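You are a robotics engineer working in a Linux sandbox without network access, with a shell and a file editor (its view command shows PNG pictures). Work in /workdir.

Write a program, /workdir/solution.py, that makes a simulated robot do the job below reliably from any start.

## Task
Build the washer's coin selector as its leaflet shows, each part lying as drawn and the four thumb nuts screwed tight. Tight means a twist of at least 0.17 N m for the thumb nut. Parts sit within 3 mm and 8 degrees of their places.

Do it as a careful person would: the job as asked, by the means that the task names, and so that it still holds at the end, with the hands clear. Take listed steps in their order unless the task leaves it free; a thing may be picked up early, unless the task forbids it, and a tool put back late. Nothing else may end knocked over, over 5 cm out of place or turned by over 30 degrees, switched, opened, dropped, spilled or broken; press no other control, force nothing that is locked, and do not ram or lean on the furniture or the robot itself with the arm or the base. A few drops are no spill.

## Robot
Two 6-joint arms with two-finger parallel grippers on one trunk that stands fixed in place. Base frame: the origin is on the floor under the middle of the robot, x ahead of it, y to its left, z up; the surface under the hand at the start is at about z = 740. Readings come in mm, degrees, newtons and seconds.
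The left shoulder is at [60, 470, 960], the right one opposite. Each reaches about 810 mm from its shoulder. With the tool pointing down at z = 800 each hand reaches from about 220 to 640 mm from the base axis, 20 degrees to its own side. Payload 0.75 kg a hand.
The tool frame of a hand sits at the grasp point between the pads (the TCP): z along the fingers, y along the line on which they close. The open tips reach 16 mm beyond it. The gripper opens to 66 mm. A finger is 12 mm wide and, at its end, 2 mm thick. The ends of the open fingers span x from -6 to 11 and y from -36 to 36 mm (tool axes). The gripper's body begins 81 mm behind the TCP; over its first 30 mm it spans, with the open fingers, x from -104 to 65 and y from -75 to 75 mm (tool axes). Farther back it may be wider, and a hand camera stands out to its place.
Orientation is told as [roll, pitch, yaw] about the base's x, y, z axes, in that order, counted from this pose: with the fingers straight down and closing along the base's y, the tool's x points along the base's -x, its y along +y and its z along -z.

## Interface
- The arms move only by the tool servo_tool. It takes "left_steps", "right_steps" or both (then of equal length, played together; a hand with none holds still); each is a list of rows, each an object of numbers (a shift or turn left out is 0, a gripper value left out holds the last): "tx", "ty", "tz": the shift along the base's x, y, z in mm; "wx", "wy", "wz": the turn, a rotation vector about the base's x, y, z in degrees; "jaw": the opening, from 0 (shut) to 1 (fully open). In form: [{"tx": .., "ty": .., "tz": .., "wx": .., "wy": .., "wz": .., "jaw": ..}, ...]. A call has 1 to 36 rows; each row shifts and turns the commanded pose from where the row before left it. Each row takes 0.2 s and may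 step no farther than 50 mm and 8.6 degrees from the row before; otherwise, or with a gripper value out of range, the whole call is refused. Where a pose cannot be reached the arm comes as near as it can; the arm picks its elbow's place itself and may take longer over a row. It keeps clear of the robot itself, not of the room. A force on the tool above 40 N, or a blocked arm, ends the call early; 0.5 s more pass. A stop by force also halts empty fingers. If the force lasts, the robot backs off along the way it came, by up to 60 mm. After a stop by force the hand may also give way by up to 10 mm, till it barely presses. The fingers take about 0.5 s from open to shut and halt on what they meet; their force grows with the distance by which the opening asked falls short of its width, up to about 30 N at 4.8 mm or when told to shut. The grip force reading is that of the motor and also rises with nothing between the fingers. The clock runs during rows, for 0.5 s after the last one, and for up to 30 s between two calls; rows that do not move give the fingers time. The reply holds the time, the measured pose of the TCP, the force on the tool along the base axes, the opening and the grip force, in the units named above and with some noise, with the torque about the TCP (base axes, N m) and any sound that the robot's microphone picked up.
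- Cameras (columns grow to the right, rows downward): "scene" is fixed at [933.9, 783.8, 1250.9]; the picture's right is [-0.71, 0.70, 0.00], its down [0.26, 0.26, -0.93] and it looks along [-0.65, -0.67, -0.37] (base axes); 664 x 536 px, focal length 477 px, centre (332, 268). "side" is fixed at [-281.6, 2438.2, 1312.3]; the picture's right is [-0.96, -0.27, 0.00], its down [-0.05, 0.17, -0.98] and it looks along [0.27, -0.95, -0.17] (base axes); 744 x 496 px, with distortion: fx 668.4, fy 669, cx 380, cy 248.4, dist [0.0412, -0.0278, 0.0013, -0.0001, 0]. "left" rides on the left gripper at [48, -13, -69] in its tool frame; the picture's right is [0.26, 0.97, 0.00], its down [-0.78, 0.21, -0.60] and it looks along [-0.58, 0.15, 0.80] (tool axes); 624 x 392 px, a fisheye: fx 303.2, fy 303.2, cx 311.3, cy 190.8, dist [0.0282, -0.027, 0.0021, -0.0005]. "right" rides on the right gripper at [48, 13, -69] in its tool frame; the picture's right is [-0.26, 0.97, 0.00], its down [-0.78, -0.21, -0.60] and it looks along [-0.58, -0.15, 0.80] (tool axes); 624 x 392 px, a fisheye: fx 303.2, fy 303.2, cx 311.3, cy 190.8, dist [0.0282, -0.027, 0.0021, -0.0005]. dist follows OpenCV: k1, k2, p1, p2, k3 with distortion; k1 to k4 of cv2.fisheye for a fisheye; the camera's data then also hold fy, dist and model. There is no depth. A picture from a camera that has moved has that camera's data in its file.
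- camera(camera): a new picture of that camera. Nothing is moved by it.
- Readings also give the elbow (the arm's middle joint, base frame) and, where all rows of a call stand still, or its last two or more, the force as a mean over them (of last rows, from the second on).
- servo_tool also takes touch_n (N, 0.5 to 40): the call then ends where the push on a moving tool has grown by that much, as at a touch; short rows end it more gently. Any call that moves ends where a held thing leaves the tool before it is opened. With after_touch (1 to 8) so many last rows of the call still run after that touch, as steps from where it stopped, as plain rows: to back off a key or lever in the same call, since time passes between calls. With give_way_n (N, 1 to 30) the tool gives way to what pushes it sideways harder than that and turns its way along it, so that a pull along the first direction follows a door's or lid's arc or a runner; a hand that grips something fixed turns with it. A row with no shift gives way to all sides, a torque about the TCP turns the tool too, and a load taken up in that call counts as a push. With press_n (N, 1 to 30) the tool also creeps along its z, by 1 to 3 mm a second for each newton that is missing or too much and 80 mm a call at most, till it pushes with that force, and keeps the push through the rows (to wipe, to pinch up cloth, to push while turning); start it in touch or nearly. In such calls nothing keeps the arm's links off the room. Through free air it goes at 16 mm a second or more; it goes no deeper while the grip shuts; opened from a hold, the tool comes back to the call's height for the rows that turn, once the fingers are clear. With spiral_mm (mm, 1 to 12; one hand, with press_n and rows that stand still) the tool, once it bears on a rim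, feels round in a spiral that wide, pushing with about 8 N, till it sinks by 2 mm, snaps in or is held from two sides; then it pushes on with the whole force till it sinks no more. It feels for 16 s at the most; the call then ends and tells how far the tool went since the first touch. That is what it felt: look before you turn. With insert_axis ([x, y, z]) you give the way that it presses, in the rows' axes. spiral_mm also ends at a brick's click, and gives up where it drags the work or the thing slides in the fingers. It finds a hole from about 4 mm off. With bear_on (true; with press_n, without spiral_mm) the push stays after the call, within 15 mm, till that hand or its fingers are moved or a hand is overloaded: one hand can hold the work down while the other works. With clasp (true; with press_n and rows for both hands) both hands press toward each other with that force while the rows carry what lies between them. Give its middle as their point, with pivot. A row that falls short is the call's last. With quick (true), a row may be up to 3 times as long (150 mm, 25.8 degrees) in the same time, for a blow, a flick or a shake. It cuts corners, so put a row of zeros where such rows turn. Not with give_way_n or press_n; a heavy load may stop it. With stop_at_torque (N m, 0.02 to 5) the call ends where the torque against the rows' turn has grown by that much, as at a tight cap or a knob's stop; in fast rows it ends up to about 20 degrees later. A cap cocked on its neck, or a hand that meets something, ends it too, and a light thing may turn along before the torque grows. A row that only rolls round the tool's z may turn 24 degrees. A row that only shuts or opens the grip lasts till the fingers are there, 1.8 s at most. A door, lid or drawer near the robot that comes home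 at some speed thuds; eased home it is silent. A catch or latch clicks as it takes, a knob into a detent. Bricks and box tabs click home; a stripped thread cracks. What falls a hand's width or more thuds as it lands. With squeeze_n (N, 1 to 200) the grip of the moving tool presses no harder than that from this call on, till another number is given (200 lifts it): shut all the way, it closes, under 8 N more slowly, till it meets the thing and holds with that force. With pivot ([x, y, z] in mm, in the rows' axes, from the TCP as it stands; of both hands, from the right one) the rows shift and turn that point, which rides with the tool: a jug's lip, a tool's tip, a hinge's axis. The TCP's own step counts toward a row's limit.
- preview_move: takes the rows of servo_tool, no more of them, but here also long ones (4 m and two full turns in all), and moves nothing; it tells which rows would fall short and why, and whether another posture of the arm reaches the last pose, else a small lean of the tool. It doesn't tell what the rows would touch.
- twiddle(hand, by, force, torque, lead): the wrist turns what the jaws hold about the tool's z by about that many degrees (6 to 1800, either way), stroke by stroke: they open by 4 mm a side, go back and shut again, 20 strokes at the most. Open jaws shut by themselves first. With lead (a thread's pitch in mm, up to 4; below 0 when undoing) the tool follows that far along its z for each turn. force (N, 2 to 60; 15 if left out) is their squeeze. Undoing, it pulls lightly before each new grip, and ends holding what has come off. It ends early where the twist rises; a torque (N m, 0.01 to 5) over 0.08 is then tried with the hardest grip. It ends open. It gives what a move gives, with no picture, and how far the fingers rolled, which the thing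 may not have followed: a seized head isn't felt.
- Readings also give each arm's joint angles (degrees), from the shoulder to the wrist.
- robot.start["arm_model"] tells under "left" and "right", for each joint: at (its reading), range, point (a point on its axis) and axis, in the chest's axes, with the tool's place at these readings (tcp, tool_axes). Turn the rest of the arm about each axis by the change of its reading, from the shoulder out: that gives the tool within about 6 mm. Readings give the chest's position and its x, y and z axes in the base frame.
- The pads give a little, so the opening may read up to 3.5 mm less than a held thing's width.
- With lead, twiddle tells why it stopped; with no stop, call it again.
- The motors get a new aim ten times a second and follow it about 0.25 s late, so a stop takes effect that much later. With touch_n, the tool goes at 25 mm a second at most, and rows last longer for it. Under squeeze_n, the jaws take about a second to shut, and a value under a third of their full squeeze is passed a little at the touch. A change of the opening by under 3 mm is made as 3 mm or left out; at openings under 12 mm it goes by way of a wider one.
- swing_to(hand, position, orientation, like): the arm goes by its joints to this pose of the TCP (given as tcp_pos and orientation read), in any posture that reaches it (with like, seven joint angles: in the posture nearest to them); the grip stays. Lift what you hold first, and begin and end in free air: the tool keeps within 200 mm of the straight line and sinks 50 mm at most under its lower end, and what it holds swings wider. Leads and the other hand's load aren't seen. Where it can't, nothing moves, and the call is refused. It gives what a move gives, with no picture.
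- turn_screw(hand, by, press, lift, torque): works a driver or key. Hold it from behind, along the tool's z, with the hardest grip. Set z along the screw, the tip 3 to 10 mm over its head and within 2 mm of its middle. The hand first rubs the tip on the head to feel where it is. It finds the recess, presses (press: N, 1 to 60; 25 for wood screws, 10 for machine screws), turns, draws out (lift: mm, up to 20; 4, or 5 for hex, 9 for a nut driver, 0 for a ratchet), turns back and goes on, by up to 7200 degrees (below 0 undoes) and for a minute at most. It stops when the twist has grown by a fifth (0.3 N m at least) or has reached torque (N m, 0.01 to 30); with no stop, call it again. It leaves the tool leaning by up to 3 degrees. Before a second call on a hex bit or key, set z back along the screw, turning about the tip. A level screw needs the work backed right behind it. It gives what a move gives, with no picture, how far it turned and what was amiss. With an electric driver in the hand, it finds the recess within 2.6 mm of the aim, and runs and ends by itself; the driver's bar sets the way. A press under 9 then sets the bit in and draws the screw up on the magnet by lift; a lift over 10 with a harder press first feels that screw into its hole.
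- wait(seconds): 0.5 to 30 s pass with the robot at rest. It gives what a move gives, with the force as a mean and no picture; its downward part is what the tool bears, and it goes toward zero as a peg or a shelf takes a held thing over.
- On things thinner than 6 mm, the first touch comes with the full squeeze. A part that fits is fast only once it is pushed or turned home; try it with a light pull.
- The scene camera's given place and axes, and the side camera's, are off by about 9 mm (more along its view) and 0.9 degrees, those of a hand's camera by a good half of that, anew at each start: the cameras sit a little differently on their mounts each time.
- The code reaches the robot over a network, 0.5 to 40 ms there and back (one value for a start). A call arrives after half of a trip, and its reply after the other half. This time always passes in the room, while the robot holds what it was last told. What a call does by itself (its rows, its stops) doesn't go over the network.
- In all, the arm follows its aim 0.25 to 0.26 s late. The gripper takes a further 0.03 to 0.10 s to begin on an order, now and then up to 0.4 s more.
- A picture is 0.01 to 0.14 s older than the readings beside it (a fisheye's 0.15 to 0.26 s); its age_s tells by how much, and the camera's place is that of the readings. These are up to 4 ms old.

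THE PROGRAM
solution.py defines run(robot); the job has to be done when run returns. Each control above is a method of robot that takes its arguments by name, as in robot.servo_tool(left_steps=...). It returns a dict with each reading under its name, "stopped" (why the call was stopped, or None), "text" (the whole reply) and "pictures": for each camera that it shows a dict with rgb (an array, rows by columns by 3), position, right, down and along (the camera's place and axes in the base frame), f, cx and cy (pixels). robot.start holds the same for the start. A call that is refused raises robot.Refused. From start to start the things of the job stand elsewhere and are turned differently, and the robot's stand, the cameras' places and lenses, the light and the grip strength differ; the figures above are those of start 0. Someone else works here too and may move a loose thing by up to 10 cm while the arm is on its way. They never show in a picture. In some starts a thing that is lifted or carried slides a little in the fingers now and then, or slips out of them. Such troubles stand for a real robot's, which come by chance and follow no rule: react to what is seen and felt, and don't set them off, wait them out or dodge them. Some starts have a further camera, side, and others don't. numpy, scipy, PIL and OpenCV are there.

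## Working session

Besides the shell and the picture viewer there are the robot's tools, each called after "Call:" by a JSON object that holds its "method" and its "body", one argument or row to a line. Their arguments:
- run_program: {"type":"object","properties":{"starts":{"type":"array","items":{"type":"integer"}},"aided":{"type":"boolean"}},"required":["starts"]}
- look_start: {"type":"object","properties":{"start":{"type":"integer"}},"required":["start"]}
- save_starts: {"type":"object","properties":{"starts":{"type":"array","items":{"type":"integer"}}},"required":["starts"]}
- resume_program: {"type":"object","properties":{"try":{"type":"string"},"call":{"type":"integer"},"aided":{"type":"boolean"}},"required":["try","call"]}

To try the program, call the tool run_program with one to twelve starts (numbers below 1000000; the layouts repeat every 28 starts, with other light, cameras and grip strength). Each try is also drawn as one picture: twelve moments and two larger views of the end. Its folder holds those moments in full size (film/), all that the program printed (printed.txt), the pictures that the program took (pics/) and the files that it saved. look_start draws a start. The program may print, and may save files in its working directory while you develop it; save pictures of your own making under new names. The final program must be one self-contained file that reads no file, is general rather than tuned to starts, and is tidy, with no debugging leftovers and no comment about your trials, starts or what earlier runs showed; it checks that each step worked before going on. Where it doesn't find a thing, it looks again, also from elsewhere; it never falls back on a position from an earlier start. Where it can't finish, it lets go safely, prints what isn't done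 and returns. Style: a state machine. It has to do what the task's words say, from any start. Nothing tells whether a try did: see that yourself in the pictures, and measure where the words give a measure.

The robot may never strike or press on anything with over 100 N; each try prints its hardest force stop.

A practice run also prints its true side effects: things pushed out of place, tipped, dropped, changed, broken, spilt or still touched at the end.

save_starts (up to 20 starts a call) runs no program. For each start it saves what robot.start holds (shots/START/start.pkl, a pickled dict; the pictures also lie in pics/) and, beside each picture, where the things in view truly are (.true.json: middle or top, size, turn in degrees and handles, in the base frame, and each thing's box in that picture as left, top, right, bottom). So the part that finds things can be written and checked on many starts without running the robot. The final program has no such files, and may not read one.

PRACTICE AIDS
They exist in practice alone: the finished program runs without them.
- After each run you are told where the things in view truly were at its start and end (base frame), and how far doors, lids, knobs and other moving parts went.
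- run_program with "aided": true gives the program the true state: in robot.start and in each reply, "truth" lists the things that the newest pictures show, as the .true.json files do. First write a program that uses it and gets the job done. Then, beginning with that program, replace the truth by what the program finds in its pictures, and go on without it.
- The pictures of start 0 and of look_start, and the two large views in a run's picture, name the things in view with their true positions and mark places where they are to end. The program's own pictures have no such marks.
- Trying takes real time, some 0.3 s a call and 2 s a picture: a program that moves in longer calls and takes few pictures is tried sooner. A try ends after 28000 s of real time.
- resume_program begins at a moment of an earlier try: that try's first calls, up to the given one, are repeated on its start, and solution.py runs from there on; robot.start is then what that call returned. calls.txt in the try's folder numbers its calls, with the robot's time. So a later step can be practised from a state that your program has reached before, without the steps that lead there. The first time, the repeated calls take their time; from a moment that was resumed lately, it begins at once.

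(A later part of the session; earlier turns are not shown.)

```bash
cd /workdir && cat src/a_geometry.py src/b_models.py
```

```text
"""Builds the washer's coin selector as its leaflet shows.

Lengths are in mm and angles in degrees. A pose is a 4 x 4 matrix.
"""
import os
from functools import lru_cache

os.environ.setdefault("OPENBLAS_NUM_THREADS", "1")

import cv2
import numpy as np
from scipy.optimize import linear_sum_assignment
from scipy.spatial import ConvexHull
from scipy.spatial.transform import Rotation

# ------------------------------------------------------------------------------------------------ poses

EX, EY, EZ = np.eye(3)
TOOL_DOWN = np.diag([-1.0, 1.0, -1.0])


def unit(v):
    v = np.asarray(v, float)
    return v / np.maximum(np.linalg.norm(v, axis=-1, keepdims=True), 1e-9)


def spin(vector):
    """Rotation matrix of a rotation vector in degrees."""
    return cv2.Rodrigues(np.radians(np.asarray(vector, float)))[0]


def spin_vector(R):
    return Rotation.from_matrix(R).as_rotvec(degrees=True)


def angle(a, b):
    return float(np.degrees(np.arccos(np.clip(unit(a) @ unit(b), -1, 1))))


def heading(v):
    return float(np.degrees(np.arctan2(v[1], v[0])))


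def wrap(degrees):
    return (degrees + 180) % 360 - 180


def pose(R=np.eye(3), t=(0, 0, 0)):
    T = np.eye(4)
    T[:3, :3], T[:3, 3] = R, t
    return T


def inverse(T):
    return pose(T[:3, :3].T, -T[:3, :3].T @ T[:3, 3])


def carry(T, points):
    return np.asarray(points, float) @ T[:3, :3].T + T[:3, 3]


def shifted(T, offset):
    return pose(T[:3, :3], T[:3, 3] + offset)


def turned(T, vector, about):
    R = spin(vector)
    return pose(R @ T[:3, :3], R @ (T[:3, 3] - about) + about)


def nudged(T, step):
    """T after a step of three turns about its own origin and three shifts."""
    return pose(spin(step[:3]) @ T[:3, :3], T[:3, 3] + step[3:])


def step_between(A, B):
    """The step with which nudged() takes A to B."""
    return np.r_[spin_vector(B[:3, :3] @ A[:3, :3].T), B[:3, 3] - A[:3, 3]]


def lever(offset):
    """The matrix that turns a step of a body about one point into the same step about the point `offset` away."""
    A = np.eye(6)
    A[3:, :3] = np.radians(np.cross(np.eye(3), offset)).T
    return A


def aligning(a, b):
    """The smallest rotation that takes direction a to direction b."""
    axis = np.cross(a, b)
    if np.linalg.norm(axis) < 1e-6:
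        axis = np.cross(a, EY if abs(a[1]) < 0.9 else EX)
    return spin(unit(axis) * angle(a, b))


def stiffness(turn_sd, shift_sd, axes=np.eye(3)):
    """Weights of a pose prior whose standard deviations are given along the columns of axes."""
    W = np.zeros((6, 6))
    W[:3, :3] = axes.T / np.broadcast_to(turn_sd, 3)[:, None]
    W[3:, 3:] = axes.T / np.broadcast_to(shift_sd, 3)[:, None]
    return W


# ------------------------------------------------------------------------------------------------ shapes

class Solid:
    """A convex body, kept as its corners and its bounding planes."""

    def __init__(self, corners):
        self.corners = np.asarray(corners, float)
        self.planes = np.unique(ConvexHull(self.corners).equations.round(4), axis=0)
        self.middle = (self.corners.min(0) + self.corners.max(0)) / 2
        self.reach = np.linalg.norm(self.corners - self.middle, axis=1).max()

    def distance(self, points):
        """Distance from the surface, negative inside; too small beside corners."""
        return (points @ self.planes[:, :3].T + self.planes[:, 3]).max(-1)

    def hides(self, eye, points, margin):
        start = self.planes[:, :3] @ eye + self.planes[:, 3] - margin
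        slope = (points - eye) @ self.planes[:, :3].T
        cut = -start / np.where(np.abs(slope) < 1e-9, 1e-9, slope)
        enter = np.where(slope < 0, cut, 0).max(1)
        leave = np.where(slope >= 0, cut, 1).min(1)
        return np.maximum(enter, 0) < np.minimum(leave, 1)


def edge_samples(a, b, n1, n2, radius, spacing):
    """Rows of (corner point, tangent, the two faces' normals, rounding radius, side) along a straight edge."""
    a, b = np.asarray(a, float), np.asarray(b, float)
    count = max(1, int(np.linalg.norm(b - a) / spacing))
    share = (np.arange(count) + 0.75) / (count + 0.5)
    rest = np.r_[unit(b - a), n1, n2, radius, 0]
    return np.c_[a + share[:, None] * (b - a), np.tile(rest, (count, 1))]


def ring_samples(u, v, r, z, up, outward, radius, spacing):
    count = max(12, int(2 * np.pi * r / spacing))
    a = np.arange(count) * 2 * np.pi / count
    out = np.c_[np.cos(a), np.sin(a), 0 * a]
    return np.c_[out * r + [u, v, z], np.cross(EZ, out), np.tile(EZ * up, (count, 1)), out * outward,
                 np.full(count, radius), np.zeros(count)]


class Prism(Solid):
    """An upright prism over a convex outline that runs anticlockwise."""

    def __init__(self, outline, z0, z1, radius=0.3, spacing=2.0):
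        ring = np.c_[np.asarray(outline, float), np.zeros(len(outline))]
        super().__init__(np.r_[ring + z0 * EZ, ring + z1 * EZ])
        following = np.roll(ring, -1, 0)
        out = unit(np.cross(following - ring, EZ))
        rows = []
        for a, b, n, before in zip(ring, following, out, np.roll(out, 1, 0)):
            rows += [edge_samples(a + z1 * EZ, b + z1 * EZ, EZ, n, radius, spacing),
                     edge_samples(a + z0 * EZ, b + z0 * EZ, -EZ, n, radius, spacing),
                     edge_samples(a + z0 * EZ, a + z1 * EZ, before, n, radius, spacing)]
        self.edges = np.vstack(rows)


class Cylinder(Solid):
    def __init__(self, u, v, r, z0, z1, radius=0.3, spacing=2.0):
        a = np.arange(16) * np.pi / 8
        ring = np.c_[u + r * np.cos(a), v + r * np.sin(a), 0 * a]
        super().__init__(np.r_[ring + z0 * EZ, ring + z1 * EZ])
        flank = edge_samples([u, v, z0], [u, v, z1], 0 * EZ, 0 * EZ, r, spacing)
        side = np.eye(14)[13]
        self.edges = np.vstack([ring_samples(u, v, r, z1, 1, 1, radius, spacing),
                                ring_samples(u, v, r, z0, -1, 1, radius, spacing), flank + side, flank - side])


def rectangle(u, v, width, depth):
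    return np.array([[-1, -1], [1, -1], [1, 1], [-1, 1]]) * [width / 2, depth / 2] + [u, v]


def block(u, v, width, depth, z0, z1, **style):
    return Prism(rectangle(u, v, width, depth), z0, z1, **style)


def bore(u, v, diameter, z0, z1):
    """The two rims of a through hole."""
    return np.r_[ring_samples(u, v, diameter / 2, z1, 1, -1, 0.2, 1.3),
                 ring_samples(u, v, diameter / 2, z0, -1, -1, 0.2, 1.3)]


def painted(outline, z, spacing=2.5):
    """The border of a flat mark on a top face."""
    ring = np.c_[outline, np.full(len(outline), z)]
    return np.vstack([edge_samples(a, b, EZ, EZ, 0, spacing) for a, b in zip(ring, np.roll(ring, -1, 0))])


class Shape:
    """A rigid thing made of convex solids, with the edges by which it is found in pictures."""

    def __init__(self, solids, marks=(), plain=()):
        self.solids = list(solids) + list(plain)
        rows = []
        for solid in solids:
            E = solid.edges
            probes = [E[:, :3] + 0.3 * (E[:, 6:9] - E[:, 9:12]), E[:, :3] + 0.3 * (E[:, 9:12] - E[:, 6:9])]
            buried = np.zeros(len(E), bool)
            for other in self.solids:
                if other is not solid:
                    buried |= (other.distance(probes[1]) < 0) | (other.distance(E[:, :3]) < -0.1)
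            rows.append(E[~buried])
        self.edges = np.vstack(rows + list(marks) + [np.zeros((0, 14))])
        self.corners = np.vstack([solid.corners for solid in self.solids] or [self.edges[:, :3]])
        self.reach = np.linalg.norm(self.corners, axis=1).max()

    def distance(self, points):
        return np.min([solid.distance(points) for solid in self.solids], axis=0)

    def hides(self, eye, points, margin=0.0):
        hidden = np.zeros(len(points), bool)
        way = unit(points - eye)
        for solid in self.solids:
            offset = solid.middle - eye
            near = offset @ offset - (way @ offset) ** 2 < (solid.reach + margin + 0.1) ** 2
            near &= ~hidden
            if near.any():
                hidden[near] = solid.hides(eye, points[near], margin)
        return hidden

    def outline(self, eye):
        """For an eye in the shape's frame: each edge sample's seen point, its outward direction where it is a
        silhouette (else zero), and whether the shape itself leaves it visible."""
        E = self.edges
        corner, tangent, n1, n2, radius, side = E[:, :3], E[:, 3:6], E[:, 6:9], E[:, 9:12], E[:, 12:13], E[:, 13]
        to_eye = unit(eye - corner)
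        sees1, sees2 = (n1 * to_eye).sum(1) > 0, (n2 * to_eye).sum(1) > 0
        across = unit(np.cross(tangent, to_eye))
        across *= np.where(side != 0, side, np.sign((across * (n1 + n2)).sum(1)))[:, None]
        silhouette = (sees1 != sees2) | (side != 0)
        centre = corner - radius * (n1 + n2) / np.maximum(1 + (n1 * n2).sum(1, keepdims=True), 0.2)
        points = centre + radius * np.where(silhouette[:, None], across, unit(n1 + n2))
        probe = np.where((side != 0)[:, None], points + 0.1 * across, corner + 0.1 * (n1 + n2))
        visible = sees1 | sees2 | (side != 0)
        visible[visible] = ~self.hides(eye, probe[visible])
        return points, across * silhouette[:, None], visible




# ------------------------------------------------------------------------------------------------ the kit

TABLE, MAT, PLATE_TOP = 740.0, 751.0, 761.0
MAT_SIDES = np.array([[-440.0, -215.0], [478.0, 125.0]])
STUDS = [(-83, 53), (83, 53), (-83, -53), (83, -53)]
STUD_TOP, COVER_TOP, PIN_TOP, POCKET_TOP = 35.0, 20.0, 11.0, 4.0
WEDGE = np.array([(-13, -12), (13, -12), (0, 12)], float)


def seat(u, v, w, turn=0.0):
    """A pose on the plate, whose frame has u to the right, v away from the robot and w up from its top face."""
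    return pose(spin(turn * EZ), (u, v, w))


class Grip:
    """A way to hold a part: the fingers close along `across` on the point `middle`, `width` apart."""

    def __init__(self, middle, across, width, loose=False):
        self.middle, self.across, self.width, self.loose = np.array(middle, float), unit(across), width, loose


class Kind:
    """A sort of part. Its frame lies in the middle of its box, with z up as it sits in the selector.

    `twins` are the turns that leave it looking the same; a round part may also be turned freely about z.
    `catch` is the height of the pins or walls that take it."""

    def __init__(self, name, tints, shape, seats, catch, grips, twins=(), is_round=False, holes=()):
        self.name, self.tints, self.shape, self.seats, self.catch = name, tints, shape, seats, catch
        self.grips, self.is_round, self.holes = grips, is_round, holes
        self.twins = [np.eye(4)] + [pose(spin(turn)) for turn in twins]
        self.half_height = -shape.corners[:, 2].min()


def drilled(solids, holes, diameter=5.7, z0=-7.0, z1=7.0):
    return Shape(solids, [bore(u, v, diameter, z0, z1) for u, v in holes])


def round_grips(diameter, length=None, height=0.0):
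    grips = [Grip((0, 0, height), EX, diameter)]
    return grips + [Grip((0, 0, 0), EZ, length)] if length else grips


FLIP, HALF_TURNS = [180 * EX], [180 * EZ, 180 * EX, 180 * EY]
ROLLER = Kind("roller", "pale", drilled([Cylinder(0, 0, 9, -7, 7, 0.6)], [(0, 0)]), [seat(34, 30, 7)], PIN_TOP,
              round_grips(18), FLIP, True, [(0, 0)])
SHORT_RAMP = Kind("short ramp", "orange yellow", drilled([block(0, 0, 48, 12, -7, 7, radius=0.4)], [(-15, 0), (15, 0)]),
                  [seat(38, -12, 7, 18)], PIN_TOP,
                  [Grip((0, 0, 0), EY, 12), Grip((0, 0, 0), EX, 48), Grip((0, 0, 0), EZ, 14)], HALF_TURNS,
                  holes=[(-15, 0), (15, 0)])
LONG_RAMP = Kind("long ramp", "yellow orange", drilled([block(0, 0, 68, 12, -7, 7, radius=0.2)], [(-24, 0), (24, 0)]),
                 [seat(-33, 28, 7, -14)], PIN_TOP, [Grip((0, 0, 0), EY, 12), Grip((0, 0, 0), EZ, 14)], HALF_TURNS,
                 holes=[(-24, 0), (24, 0)])
ANVIL = Kind("anvil", "pale dark orange", Shape([block(0, 0, 14, 22, -7, 7, radius=0.8)]), [seat(82, 12, 7)],
             POCKET_TOP, [Grip((0, 0, 0), EX, 14), Grip((0, 0, 0), EY, 22), Grip((0, 0, 0), EZ, 14)], HALF_TURNS)
MAGNET = Kind("magnet", "dark", Shape([Cylinder(0, 0, 8, -7, 7, 1.0)]), [seat(6, 53, 7)], POCKET_TOP,
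              round_grips(16), FLIP, True)
PARTING_WEDGE = Kind("wedge", "red", Shape([Prism(WEDGE, -7, 7, 0.2)]), [seat(0, -47, 7)], POCKET_TOP,
                     [Grip((0, 0, 0), EY, 24), Grip((0, -3, 0), EZ, 14)], [180 * EY])
SWITCH = Kind("switch", "dark", drilled([block(0, -1.5, 30, 16, -7, 7, radius=0.4), block(-8, 8, 6, 3, -3, 3)],
                                        [(-9, -1.5), (9, -1.5)]), [seat(46, -44.5, 7)], PIN_TOP,
              [Grip((0, -1.5, 0), EX, 30), Grip((5, -1.5, 0), EY, 16), Grip((0, -1.5, 0), EZ, 14)],
              holes=[(-9, -1.5), (9, -1.5)])
LEVER = Kind("lever", "green", drilled([Cylinder(21, 0, 8, -7, 7, 0.4), block(-2, 0, 44, 8, -7, 7, radius=0.4),
                                        block(-26, 0, 6, 20, -7, 7, radius=1.0)], [(21, 0)]),
             [seat(-87, -8, 7)], PIN_TOP,
             [Grip((6, 0, 0), EY, 8), Grip((0, 0, 0), EX, 58), Grip((0, 0, 0), EZ, 14)], FLIP, holes=[(21, 0)])
CRADLE = Kind("cradle", "blue", drilled([Cylinder(-10, -4.5, 8, -7, 7, 0.4), block(4, -4.5, 28, 8, -7, 7, radius=0.4),
                                         block(-10, 4, 8, 17, -7, 7, radius=0.4)], [(-10, -4.5)]),
              [seat(-23, -13.5, 7)], PIN_TOP,
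              [Grip((7, -4.5, 0), EY, 8), Grip((0, -4.5, 0), EX, 36), Grip((-10, 2, 0), EY, 25),
               Grip((-6, -4.5, 0), EZ, 14)], holes=[(-10, -4.5)])
SPACER = Kind("spacer", "yellow", drilled([Cylinder(0, 0, 7, -8, 8, 0.6)], [(0, 0)], 6.8, -8.0, 8.0),
              [seat(u, v, 8) for u, v in STUDS], STUD_TOP, round_grips(14), FLIP, True, [(0, 0)])
NUT = Kind("nut", "yellow orange",
           drilled([Cylinder(0, 0, 12.4, -2.4, 6.5, 1.2), Cylinder(0, 0, 6.5, -6.5, -2.4)], [(0, 0)], 5.5, -6.5, 6.5),
           [seat(u, v, COVER_TOP + 6.5) for u, v in STUDS], STUD_TOP, round_grips(25, height=2.0), (), True, [(0, 0)])
COVER = Kind("cover", "dark",
             Shape([block(0, 0, 50, 12, -7, 11, radius=0.8)],
                   [painted(rectangle(0, 0, 194, 134), -7.2, 7.0)]
                   + [ring_samples(u, v, 3.75, -7.2, 1, -1, 0, 2.0) for u, v in STUDS]),
             [seat(0, 0, 27)], STUD_TOP, [Grip((0, 0, 4), EY, 12), Grip((0, 0, 4), EX, 50)], [180 * EZ], holes=STUDS)
COVER.half_height = 11.0
LEAFLET_STEPS = [[ROLLER, SHORT_RAMP, LONG_RAMP], [ANVIL, MAGNET, PARTING_WEDGE], [SWITCH, LEVER, CRADLE],
                 [SPACER], [COVER], [NUT]]
KINDS = [kind for step in LEAFLET_STEPS for kind in step]


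def pocket(inner, outer):
    """The rims and feet of a pocket's wall."""
    rows = []
    for outline, sign in ((inner, -1), (outer, 1)):
        ring = np.c_[outline, np.zeros(len(outline))]
        for a, b in zip(ring, np.roll(ring, -1, 0)):
            n = sign * unit(np.cross(b - a, EZ))
            rows += [edge_samples(a + POCKET_TOP * EZ, b + POCKET_TOP * EZ, EZ, n, 0, 2.7),
                     edge_samples(a, b, n, n, 0, 2.7)]
    return np.vstack(rows)


def widened(outline, by):
    along = unit(np.roll(outline, -1, 0) - outline)
    out = along[:, ::-1] * [1, -1]
    before = np.roll(out, 1, 0)
    return outline + by * (out + before) / (1 + (out * before).sum(1, keepdims=True))


def base_plate():
    """The plate's shape, and the solids on it that the fingers have to keep clear of."""
    fine = dict(radius=0.05, spacing=2.3)
    solids = [Cylinder(u, v, 3, 14.8, STUD_TOP, 1.7, 2.7) for u, v in STUDS]
    solids += [Cylinder(u, v, 2.9, 0, 15.8, **fine) for u, v in STUDS]
    for kind in (ROLLER, SHORT_RAMP, LONG_RAMP, SWITCH, LEVER, CRADLE):
        solids += [Cylinder(*carry(kind.seats[0], [u, v, 0])[:2], 2.5, 0, 9.9, **fine) for u, v in kind.holes]
    solids += [block(u, v + side * 6.3, 5.8, 2.2, 0, 4, **fine) for u, v in ((-11, -18), (-90, -8)) for side in (1, -1)]
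    solids += [block(-47.4 + side * 15, 63.4, 3, 6.8, 0, 7.8, **fine) for side in (1, -1)]
    around = np.arange(20) * np.pi / 10
    pockets = [rectangle(82, 12, 14, 22), 8 * np.c_[np.cos(around), np.sin(around)] + (6, 53), WEDGE + (0, -47)]
    marks = [pocket(widened(outline, 0.55), widened(outline, 2.65)) for outline in pockets]
    marks += [painted(rectangle(*label), 0, 2.7) for label in ((-47.4, 62.2, 26.6, 8.3), (-45, -61, 30, 8), (45, -61, 30, 8))]
    slab = block(0, 0, 193.6, 133.9, -10.3, -0.15, radius=3.3, spacing=5.3)
    return Shape(solids + [slab], marks), solids + [slab] + [Prism(widened(p, 2.65), 0, POCKET_TOP) for p in pockets]


PLATE, PLATE_SOLIDS = base_plate()

# ------------------------------------------------------------------------------------------------ the gripper

FULL_OPENING = 66.0
CLEAR_HEIGHT = 820.0
GRIPPER_BODY = Solid([(x, y, z) for x in (-104, 65) for y in (-75, 75) for z in (-81, -150)])
CAMERA_BODY = Solid([(x, y, z) for x, z in ((66, -56), (30, -83), (44, -101), (80, -74)) for y in (-38, 38)])
GRIPPER_CORNERS = np.r_[GRIPPER_BODY.corners, CAMERA_BODY.corners, [(x, y, 16) for x in (-2, 9) for y in (-35, 35)]]
FINGER_NEAR_EDGE = np.array([(8.41, 1.88, 16), (19.64, 25.79, -40)])
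FINGER_FAR_EDGE = np.array([(-1.31, 0.03, 16), (-26.33, 6.79, -55)])
FINGER_TIP_EDGE = np.array([(-1.2, 0.02, 15.65), (8.3, 0.14, 15.92)])


def on_finger(points, side, opening):
    return (np.array(points, float) + [0, opening / 2, 0]) * [1, side, 1]


@lru_cache(maxsize=None)
def fingers(opening):
    """Both fingers in the tool's frame, each as a blade and the thick root behind it."""
    blade = [*FINGER_NEAR_EDGE, *FINGER_FAR_EDGE, (8.4, 0, 16), (-1.3, 2, 16), (19.6, 5, -40), (-26, 22, -55)]
    root = [(x, y, z) for y in (6, 26) for x, z in ((20, -38), (26, -48), (26, -58), (10, -85), (-38, -85), (-26, -55))]
    return Shape([], plain=[Solid(on_finger(part, side, opening)) for side in (1, -1) for part in (blade, root)])


def finger_edges(opening):
    """The straight edges of the fingers that a hand camera sees against the room."""
    marks = []
    for side in (1, -1):
        for (a, b), spacing in ((FINGER_NEAR_EDGE, 2.4), (FINGER_FAR_EDGE, 2.8), (FINGER_TIP_EDGE, 1.2)):
            marks.append(edge_samples(*on_finger([a + 0.05 * (b - a), a + 0.85 * (b - a)], side, opening), EX, EX, 0, spacing))
    return Shape([], marks)
```

```bash
cd /workdir && cat src/c_vision.py src/d_arm.py
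```

```text
# ------------------------------------------------------------------------------------------------ pictures

class Picture:
    """A picture of a hand camera. `camera` is its pose; `blockers` lists (shape, pose, margin) that may hide things."""

    BINS = 8

    def __init__(self, data, camera, blockers=()):
        self.rgb = data["rgb"]
        self.camera, self.blockers = camera, list(blockers)
        self.focal = np.array([data["f"], data.get("fy", data["f"])])
        self.centre = np.array([data["cx"], data["cy"]])
        self.dist = np.asarray(data["dist"], float)[:4]
        self.size = np.array(self.rgb.shape[1::-1])
        self.smooth = cv2.GaussianBlur(self.rgb.astype(np.float32), (0, 0), 0.7)
        steps = np.linalg.norm(self.smooth[2::3, ::3] - self.smooth[:-2:3, ::3], axis=2) / 2
        self.faint = max(2.0, 2.5 * float(np.percentile(steps[steps > 0], 35)))
        self._responses = None

    @property
    def eye(self):
        return self.camera[:3, 3]

    def _stretch(self, theta):
        t, k = theta * theta, self.dist
        return 1 + t * (k[0] + t * (k[1] + t * (k[2] + t * k[3])))

    def project(self, points):
        c = (points - self.eye) @ self.camera[:3, :3]
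        r = np.maximum(np.hypot(c[..., 0], c[..., 1]), 1e-9)
        theta = np.minimum(np.arctan2(r, c[..., 2]), 1.5)
        return self.centre + self.focal * c[..., :2] * (theta * self._stretch(theta) / r)[..., None]

    def rays(self, pixels):
        xy = (np.asarray(pixels, float) - self.centre) / self.focal
        r = np.maximum(np.linalg.norm(xy, axis=-1, keepdims=True), 1e-9)
        theta = r
        for _ in range(6):
            theta = r / self._stretch(theta)
        return np.concatenate([xy * np.sin(theta) / r, np.cos(theta)], -1) @ self.camera[:3, :3].T

    def onto(self, pixels, z):
        """Where the pixels' rays meet the level plane at height z."""
        way = self.rays(pixels)
        return self.eye + way * (z - self.eye[2]) / np.minimum(way[..., 2:], -0.02)

    def inside(self, pixels, border=4):
        lit = np.linalg.norm(pixels - self.centre, axis=-1) < 0.52 * self.size[0] - border
        return lit & (pixels >= border).all(-1) & (pixels < self.size - 1 - border).all(-1)

    def shows(self, points, pixels=None):
        seen = self.inside(self.project(points) if pixels is None else pixels)
        for shape, T, margin in self.blockers:
            if seen.any():
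                back = inverse(T)
                seen[seen] = ~shape.hides(carry(back, self.eye), carry(back, points[seen]), margin)
        return seen

    def colours(self, pixels):
        grid = np.asarray(pixels, np.float32).reshape(-1, np.shape(pixels)[-2], 2)
        found = cv2.remap(self.smooth, grid, None, cv2.INTER_LINEAR, borderMode=cv2.BORDER_REPLICATE)
        return found.reshape(np.shape(pixels)[:-1] + (3,))

    def responses(self):
        """For each of BINS directions, how clearly an edge runs across that direction within a pixel or so."""
        if self._responses is None:
            image = cv2.GaussianBlur(self.smooth, (0, 0), 0.7)
            gx, gy = (cv2.Sobel(image, cv2.CV_32F, dx, 1 - dx, scale=0.125) for dx in (1, 0))
            xx, yy, xy = (gx * gx).sum(2), (gy * gy).sum(2), (gx * gy).sum(2)
            power = np.sqrt((xx - yy) ** 2 + 4 * xy ** 2) + 1e-6
            strength = power / (power + self.faint ** 2)
            crest = strength * np.sqrt(power / cv2.dilate(power, np.ones((5, 5))))
            maps = []
            for k in range(self.BINS):
                double = 2 * np.pi * k / self.BINS
                along = np.maximum(((xx - yy) * np.cos(double) + 2 * xy * np.sin(double)) / power, 0)
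                maps.append(cv2.dilate((crest * along * along).astype(np.float32), np.ones((3, 3))))
            self._responses = np.array(maps)
        return self._responses

    def trace(self, shape, T):
        """The visible edge samples of a shape: points, pixels, normals (outward on silhouettes), silhouette flags."""
        points, outward, visible = shape.outline(carry(inverse(T), self.eye))
        points = carry(T, points[visible])
        pixels = self.project(points)
        seen = self.shows(points, pixels)
        points, pixels, outward = points[seen], pixels[seen], outward[visible][seen] @ T[:3, :3].T
        along = self.project(points + 0.2 * shape.edges[visible, 3:6][seen] @ T[:3, :3].T) - pixels
        normals = unit(along[:, ::-1] * [-1, 1])
        flip = ((self.project(points + 0.2 * outward) - pixels) * normals).sum(1) < 0
        normals[flip] *= -1
        return points, pixels, normals, outward.any(1)

    def nearest_edges(self, pixels, normals, span):
        """Along each normal, the offset of the likeliest edge within span pixels, and how clear it is (0 to 1)."""
        s = np.arange(-span - 1, span + 1.01, 0.5)
        grid = pixels[:, None] + s[None, :, None] * normals[:, None]
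        side = normals[:, None, ::-1] * [-1.2, 1.2]
        before, middle, after = (self.colours(grid + k * side) for k in (-1, 0, 1))
        profile = (before + middle + after) / 3
        slope = np.linalg.norm(profile[:, 2:] - profile[:, :-2], axis=2)
        lengthwise = np.linalg.norm(after - before, axis=2)[:, 2:-2] / 2.4
        peak, s = slope[:, 1:-1], s[2:-2]
        clear = peak ** 2 / (peak ** 2 + self.faint ** 2 + 4 * lengthwise ** 2)
        clear *= (peak >= slope[:, :-2]) & (peak > slope[:, 2:])
        worth = clear * np.sqrt(peak / (peak.max(1, keepdims=True) + 1e-6)) * np.exp(-2 * (s / span) ** 2)
        i, j = np.arange(len(pixels)), worth.argmax(1)
        a, b, c = slope[i, j], slope[i, j + 1], slope[i, j + 2]
        return s[j] + np.clip(0.25 * (a - c) / np.minimum(a - 2 * b + c, -1e-6), -0.3, 0.3), clear[i, j]

    def best_shift(self, shape, T, span):
        """Slides the shape's edges over the picture by up to span pixels. Returns the best score and pose."""
        _, pixels, normals, _ = self.trace(shape, T)
        if len(pixels) < 12:
            return 0.0, T
        every = max(1, len(pixels) // 90)
        bins = np.round(np.arctan2(normals[:, 1], normals[:, 0]) * self.BINS / np.pi).astype(int) % self.BINS
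        steps = np.arange(-span, span + 1, 1 if span <= 8 else 2)
        u, v = (np.clip(pixels[::every, k, None].round().astype(int) + steps, 0, self.size[k] - 1) for k in (0, 1))
        scores = self.responses()[bins[::every, None, None], v[:, :, None], u[:, None, :]].mean(0)
        row, column = np.unravel_index(scores.argmax(), scores.shape)
        middle = pixels.mean(0)
        old, new = self.rays([middle, middle + [steps[column], steps[row]]])
        return float(scores[row, column]), shifted(T, (new - old) * np.linalg.norm(T[:3, 3] - self.eye))


class Fit:
    """A fitted pose with the share of its edges that the pictures confirm, their count, and its covariance."""

    def __init__(self, T, score=0.0, count=0, covariance=np.eye(6) * 1e4):
        self.T, self.score, self.count, self.covariance = T, score, count, covariance


def fit_pose(shape, pictures, T, weights, spans=(6, 4, 3, 2), expected=None):
    """Draws the shape's edges onto those of the pictures, held by a prior of the given weights about `expected`."""
    expected = T if expected is None else expected
    prior = weights.T @ weights
    result = Fit(T)
    for span in spans:
        seen = []
        for picture in pictures:
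            points, pixels, normals, silhouette = picture.trace(shape, T)
            if len(points) >= 6:
                offsets, clear = picture.nearest_edges(pixels, normals, span)
                slopes = np.stack([((picture.project(points + 0.05 * e) - pixels) * normals).sum(1) / 0.05
                                   for e in np.eye(3)], 1)
                J = np.c_[np.radians(np.cross(points - T[:3, 3], slopes)), slopes]
                seen.append((J, offsets, clear, np.where(silhouette, 1.0, 0.5)))
        if not seen:
            return Fit(T)
        J, offsets, clear, worth = (np.concatenate(column) for column in zip(*seen))
        noise = 0.4 * np.sqrt(max(1.0, len(J) / 40))
        off_prior, step = step_between(expected, T), np.zeros(6)
        for scale in (span / 2, span / 3, span / 4):
            w = worth * clear / (1 + ((offsets - J @ step) / max(scale, 0.6)) ** 2) / noise ** 2
            information = J.T @ (J * w[:, None]) + prior
            step = np.linalg.solve(information, J.T @ (w * offsets) - prior @ off_prior)
        T = nudged(T, step)
        agree = clear * np.exp(-0.5 * ((offsets - J @ step) / 0.9) ** 2)
        result = Fit(T, float(agree @ worth / worth.sum()), len(J), np.linalg.inv(information))
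    return result




# ------------------------------------------------------------------------------------------------ the arms

UPPER_ARM, FOREARM, HAND = 305.94, 300.0, 199.7
HAND_TO_TOOL = np.array([[0, 0, 1], [0, 1, 0], [-1, 0, 0]], float)


def hinge(axis, radians):
    c, s = np.cos(radians), np.sin(radians)
    i, j = (axis + 1) % 3, (axis + 2) % 3
    R = np.zeros(np.shape(radians) + (3, 3))
    R[..., axis, axis], R[..., i, i], R[..., j, j], R[..., j, i], R[..., i, j] = 1, c, c, s, -s
    return R


def forward(shoulder, joints):
    """The tool's pose and the step that it makes per degree of each joint.

    The joints are: the arm's heading, the upper arm's dip below level, the elbow's bend, and the wrist's roll,
    pitch and second roll."""
    R, point, axes, points = np.eye(3), np.array(shoulder, float), [], []
    for axis, turn, length in zip((2, 1, 1, 0, 1, 0), np.radians(joints), (0, UPPER_ARM, FOREARM, 0, HAND, 0)):
        axes.append(R[:, axis])
        points.append(point)
        R = R @ hinge(axis, turn)
        point = point + length * R[:, 0]
    axes = np.array(axes)
    return pose(R @ HAND_TO_TOOL, point), np.c_[axes, np.radians(np.cross(axes, point - np.array(points)))].T


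def backward(shoulder, T):
    """The joints for one pose or a stack of poses. Out of reach, the elbow's bend is zero."""
    wrist = T[..., :3, 3] - HAND * T[..., :3, 2] - shoulder
    x, y, z = np.moveaxis(wrist, -1, 0)
    bend = np.arccos(np.clip((x * x + y * y + z * z - UPPER_ARM ** 2 - FOREARM ** 2) / (2 * UPPER_ARM * FOREARM), -1, 1))
    dip = -np.arctan2(z, np.hypot(x, y)) - np.arctan2(FOREARM * np.sin(bend), UPPER_ARM + FOREARM * np.cos(bend))
    swing = np.arctan2(y, x)
    N = hinge(1, -dip - bend) @ hinge(2, -swing) @ T[..., :3, :3] @ HAND_TO_TOOL.T
    return np.degrees(np.stack([swing, dip, bend, np.arctan2(N[..., 1, 0], -N[..., 2, 0]),
                                np.arccos(np.clip(N[..., 0, 0], -1, 1)), np.arctan2(N[..., 0, 1], N[..., 0, 2])], -1))


def reading_pose(reply, side):
    turn = Rotation.from_euler("xyz", reply[side + "_orientation"], degrees=True).as_matrix()
    return pose(turn @ TOOL_DOWN, reply[side + "_tcp_pos"])


def camera_pose(data):
    return pose(Rotation.from_matrix(np.array([data["right"], data["down"], data["along"]]).T).as_matrix(), data["position"])


def usual_lead(joints, ways):
    """By how much the command leads joints that last ran the given ways (1, -1, or 0 for neither)."""
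    reach = (UPPER_ARM * np.cos(np.radians(joints[1])) + FOREARM * np.cos(np.radians(joints[1] + joints[2]))) / 540
    return np.array([0, -1.15 * reach, -0.38, 0, 0, 0]) + ways * np.array([0.15, 0.83 * reach, 0.2, 0.12, 0.12, 0.12])


class Slipped(Exception):
    """The part has left the fingers."""


class Hindered(Exception):
    """A move that should have been free was stopped."""


class Arm:
    """One arm with its gripper and camera. Poses are those of the true fingers, as far as they are calibrated.

    The joints sag, and stick until their command leads them far enough. So the command is kept track of, and exact
    moves end with each joint running the same way every time, which makes its lead repeat."""

    ROWS = 36
    ROW_KEYS = ("wx", "wy", "wz", "tx", "ty", "tz")
    DEAD_BAND = np.array([0.3, 1.8, 1.1, 0.2, 0.6, 0.2])
    NEWTON_METRES_PER_DEGREE = 2.7

    def __init__(self, robot, side):
        self.robot, self.side = robot, side
        self.sign = 1 if side == "left" else -1
        self.shoulder = np.array([60.0, 470.0 * self.sign, 960.0])
        self.offsets, self.flange = np.zeros(6), np.eye(4)
        self.given_mount = inverse(reading_pose(robot.start, side)) @ camera_pose(robot.start["pictures"][side])
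        self.mount = self.given_mount
        self.command, self.ways, self.trim = None, np.zeros(6), None
        self.load = None
        self.take_in(robot.start)

    def take_in(self, reply):
        self.reply = reply
        self.joints = backward(self.shoulder, reading_pose(reply, self.side))
        self.opening = float(reply[self.side + "_grip_width"])
        if self.load and self.opening < self.load.grip.width - 5:
            self.command = None
            raise Slipped

    def pose_at(self, joints):
        return forward(self.shoulder, joints + self.offsets)[0] @ self.flange

    def joints_for(self, T):
        return backward(self.shoulder, T @ inverse(self.flange)) - self.offsets

    @property
    def tool(self):
        return self.pose_at(self.joints)

    def miss(self, T):
        """How far the fingertips are from their place, with an error in height counting less."""
        step = lever(18 * self.tool[:3, 2]) @ step_between(self.tool, T)
        return float(np.linalg.norm(step * [0.2, 0.2, 0.4, 1, 1, 0.35]))

    def look(self, blockers=()):
        data = self.robot.camera(camera=self.side)["pictures"][self.side]
        self.joints = backward(self.shoulder, camera_pose(data) @ inverse(self.given_mount))
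        return self.picture(data, self.joints, self.opening, blockers)

    def picture(self, data, joints, opening, blockers=()):
        tool = self.pose_at(joints)
        picture = Picture(data, tool @ self.mount, [(fingers(round(opening)), tool, 1.0), *blockers])
        picture.arm, picture.data, picture.joints, picture.opening, picture.tool = self, data, joints, opening, tool
        return picture

    def swing(self, aim):
        """Sets the command to these joint values, which must be near the present ones."""
        T, self.command = forward(self.shoulder, aim)[0], None
        angles = Rotation.from_matrix(T[:3, :3] @ TOOL_DOWN).as_euler("xyz", degrees=True)
        try:
            self.take_in(self.robot.swing_to(hand=self.side, position=T[:3, 3].tolist(), orientation=angles.tolist(),
                                             like=list(self.reply[self.side + "_joint angles"])))
        except self.robot.Refused as refusal:
            raise Hindered(str(refusal)) from None
        self.command = T

    def relax(self):
        """Sets the command to where it just holds the arm up."""
        self.ways = np.zeros(6)
        self.swing(self.joints + usual_lead(self.joints, self.ways))

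    def rows_through(self, aims, step_mm=49.0):
        """The rows that take the command through these joint values."""
        if self.command is None:
            self.relax()
        rows, last = [], self.command
        for aim in aims:
            T = forward(self.shoulder, aim)[0]
            step = step_between(last, T)
            only_rolls = np.linalg.norm(np.r_[np.cross(step[:3], T[:3, 2]), step[3:]]) < 0.01
            count = int(max(np.linalg.norm(step[:3]) / (23.5 if only_rolls else 8.5), np.linalg.norm(step[3:]) / step_mm)) + 1
            rows += [dict(zip(self.ROW_KEYS, (step / count).tolist())) for _ in range(count)]
            last = T
        return rows

    def play(self, rows, **options):
        """Plays rows, in as many calls as they need. Returns why they were stopped, or None."""
        command, self.command = self.command, None
        for first in range(0, len(rows), self.ROWS):
            self.take_in(self.robot.servo_tool(**{self.side + "_steps": rows[first:first + self.ROWS]}, **options))
            if self.reply["stopped"]:
                return self.reply["stopped"]
        if command is not None and "press_n" not in options:
            for row in rows:
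                command = nudged(command, np.array([row.get(key, 0.0) for key in self.ROW_KEYS]))
            self.command = command
        return None

    def line(self, T, step_mm=15.0, start=None):
        """The joint path of a straight move to T."""
        start = self.tool if start is None else start
        step = step_between(start, T)
        count = int(max(np.linalg.norm(step[:3]) / 8, np.linalg.norm(step[3:]) / step_mm)) + 1
        return [self.joints_for(nudged(start, step * (k + 1) / count)) for k in range(count)]

    def aloft(self, T):
        """T, raised if need be until the gripper and its load pass over all that lies on the mat."""
        points = np.r_[GRIPPER_CORNERS, self.load.corners] if self.load else GRIPPER_CORNERS
        return shifted(T, EZ * max(0.0, CLEAR_HEIGHT - carry(T, points)[:, 2].min()))

    def route(self, stops):
        """The joint path that rises, goes by the joints from stop to stop, and comes straight down on the last."""
        start, end = self.tool, stops[-1]
        stops = [self.aloft(T) for T in (start, *stops)]
        path = self.line(stops[0], 20.0) if stops[0][2, 3] > start[2, 3] + 1 else []
        for A, B in zip(stops, stops[1:]):
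            a, b = self.joints_for(A), self.joints_for(B)
            span = np.abs(b - a)
            count = int(max(span[:3].max() / 4.2, span[3:].max() / 7.5, np.linalg.norm(B[:3, 3] - A[:3, 3]) / 40)) + 1
            path += [self.joints_for(self.aloft(self.pose_at(a + (b - a) * (k + 1) / count))) for k in range(count)]
        return path + (self.line(end, 15.0, stops[-1]) if stops[-1][2, 3] > end[2, 3] + 1 else [])

    def follow(self, path, opening=None):
        """Moves through free air along a joint path."""
        aims, last, ways = [], self.joints, self.ways
        for joints in path:
            moves = np.abs(joints - last) > 0.05
            ways, last = np.where(moves, np.sign(joints - last), ways), np.where(moves, joints, last)
            aims.append(joints + usual_lead(joints, ways))
        rows = self.rows_through(aims) + [{}]
        if opening is not None:
            rows[0]["jaw"] = opening / FULL_OPENING
        self.ways = ways
        if self.play(rows):
            raise Hindered(self.reply["stopped"])

    def travel(self, *stops, opening=None):
        self.trim = None
        self.follow(self.route(stops), opening)

    def rise(self, mm):
        self.follow(self.line(shifted(self.tool, mm * EZ), 8.0))

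    def come_down(self, T, tolerance, tries=4):
        """Comes down on T from a little above, again and again until the fingertips are within the tolerance."""
        goal = self.joints_for(T)
        fall = goal - self.joints_for(shifted(T, 5 * EZ))
        for _ in range(tries):
            self.ways = np.where(np.abs(fall) > 0.05, np.sign(fall), 1)
            trim, gain = (np.zeros(6), 0.9) if self.trim is None else (self.trim, 0.6)
            aim = goal + usual_lead(goal, self.ways) + trim
            self.swing(aim - self.ways * (np.maximum(np.abs(fall), 0.25) + self.DEAD_BAND))
            self.swing(aim)
            self.trim = np.clip(trim + gain * (goal - self.joints), -0.9, 0.9)
            note("  down", (lever(18 * T[:3, 2]) @ step_between(T, self.tool)))  #D
            if self.miss(T) < tolerance:
                return True
        return False

    def lower(self, T, push=0.0):
        """Goes on down to T after come_down, and then pushes for a moment with so many newtons."""
        goal = self.joints_for(T)
        aim = goal + (usual_lead(goal, self.ways) + self.trim) * [0, 1, 1, 1, 1, 1]
        torques = -push * np.degrees(forward(self.shoulder, goal)[1][5]) / 1000
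        pushing = aim + torques / self.NEWTON_METRES_PER_DEGREE
        return self.play(self.rows_through([aim, pushing, pushing, aim] if push else [aim, aim], 2.5))

    def set_opening(self, opening, **options):
        return self.play([{"jaw": float(np.clip(opening / FULL_OPENING, 0, 1))}], **options)

    def shut(self, squeeze=200.0):
        """Shuts the fingers until they press."""
        for _ in range(3):
            self.set_opening(0, squeeze_n=squeeze)
            if self.reply[self.side + "_finger_force"] > min(0.6 * squeeze, 12):
                break
```

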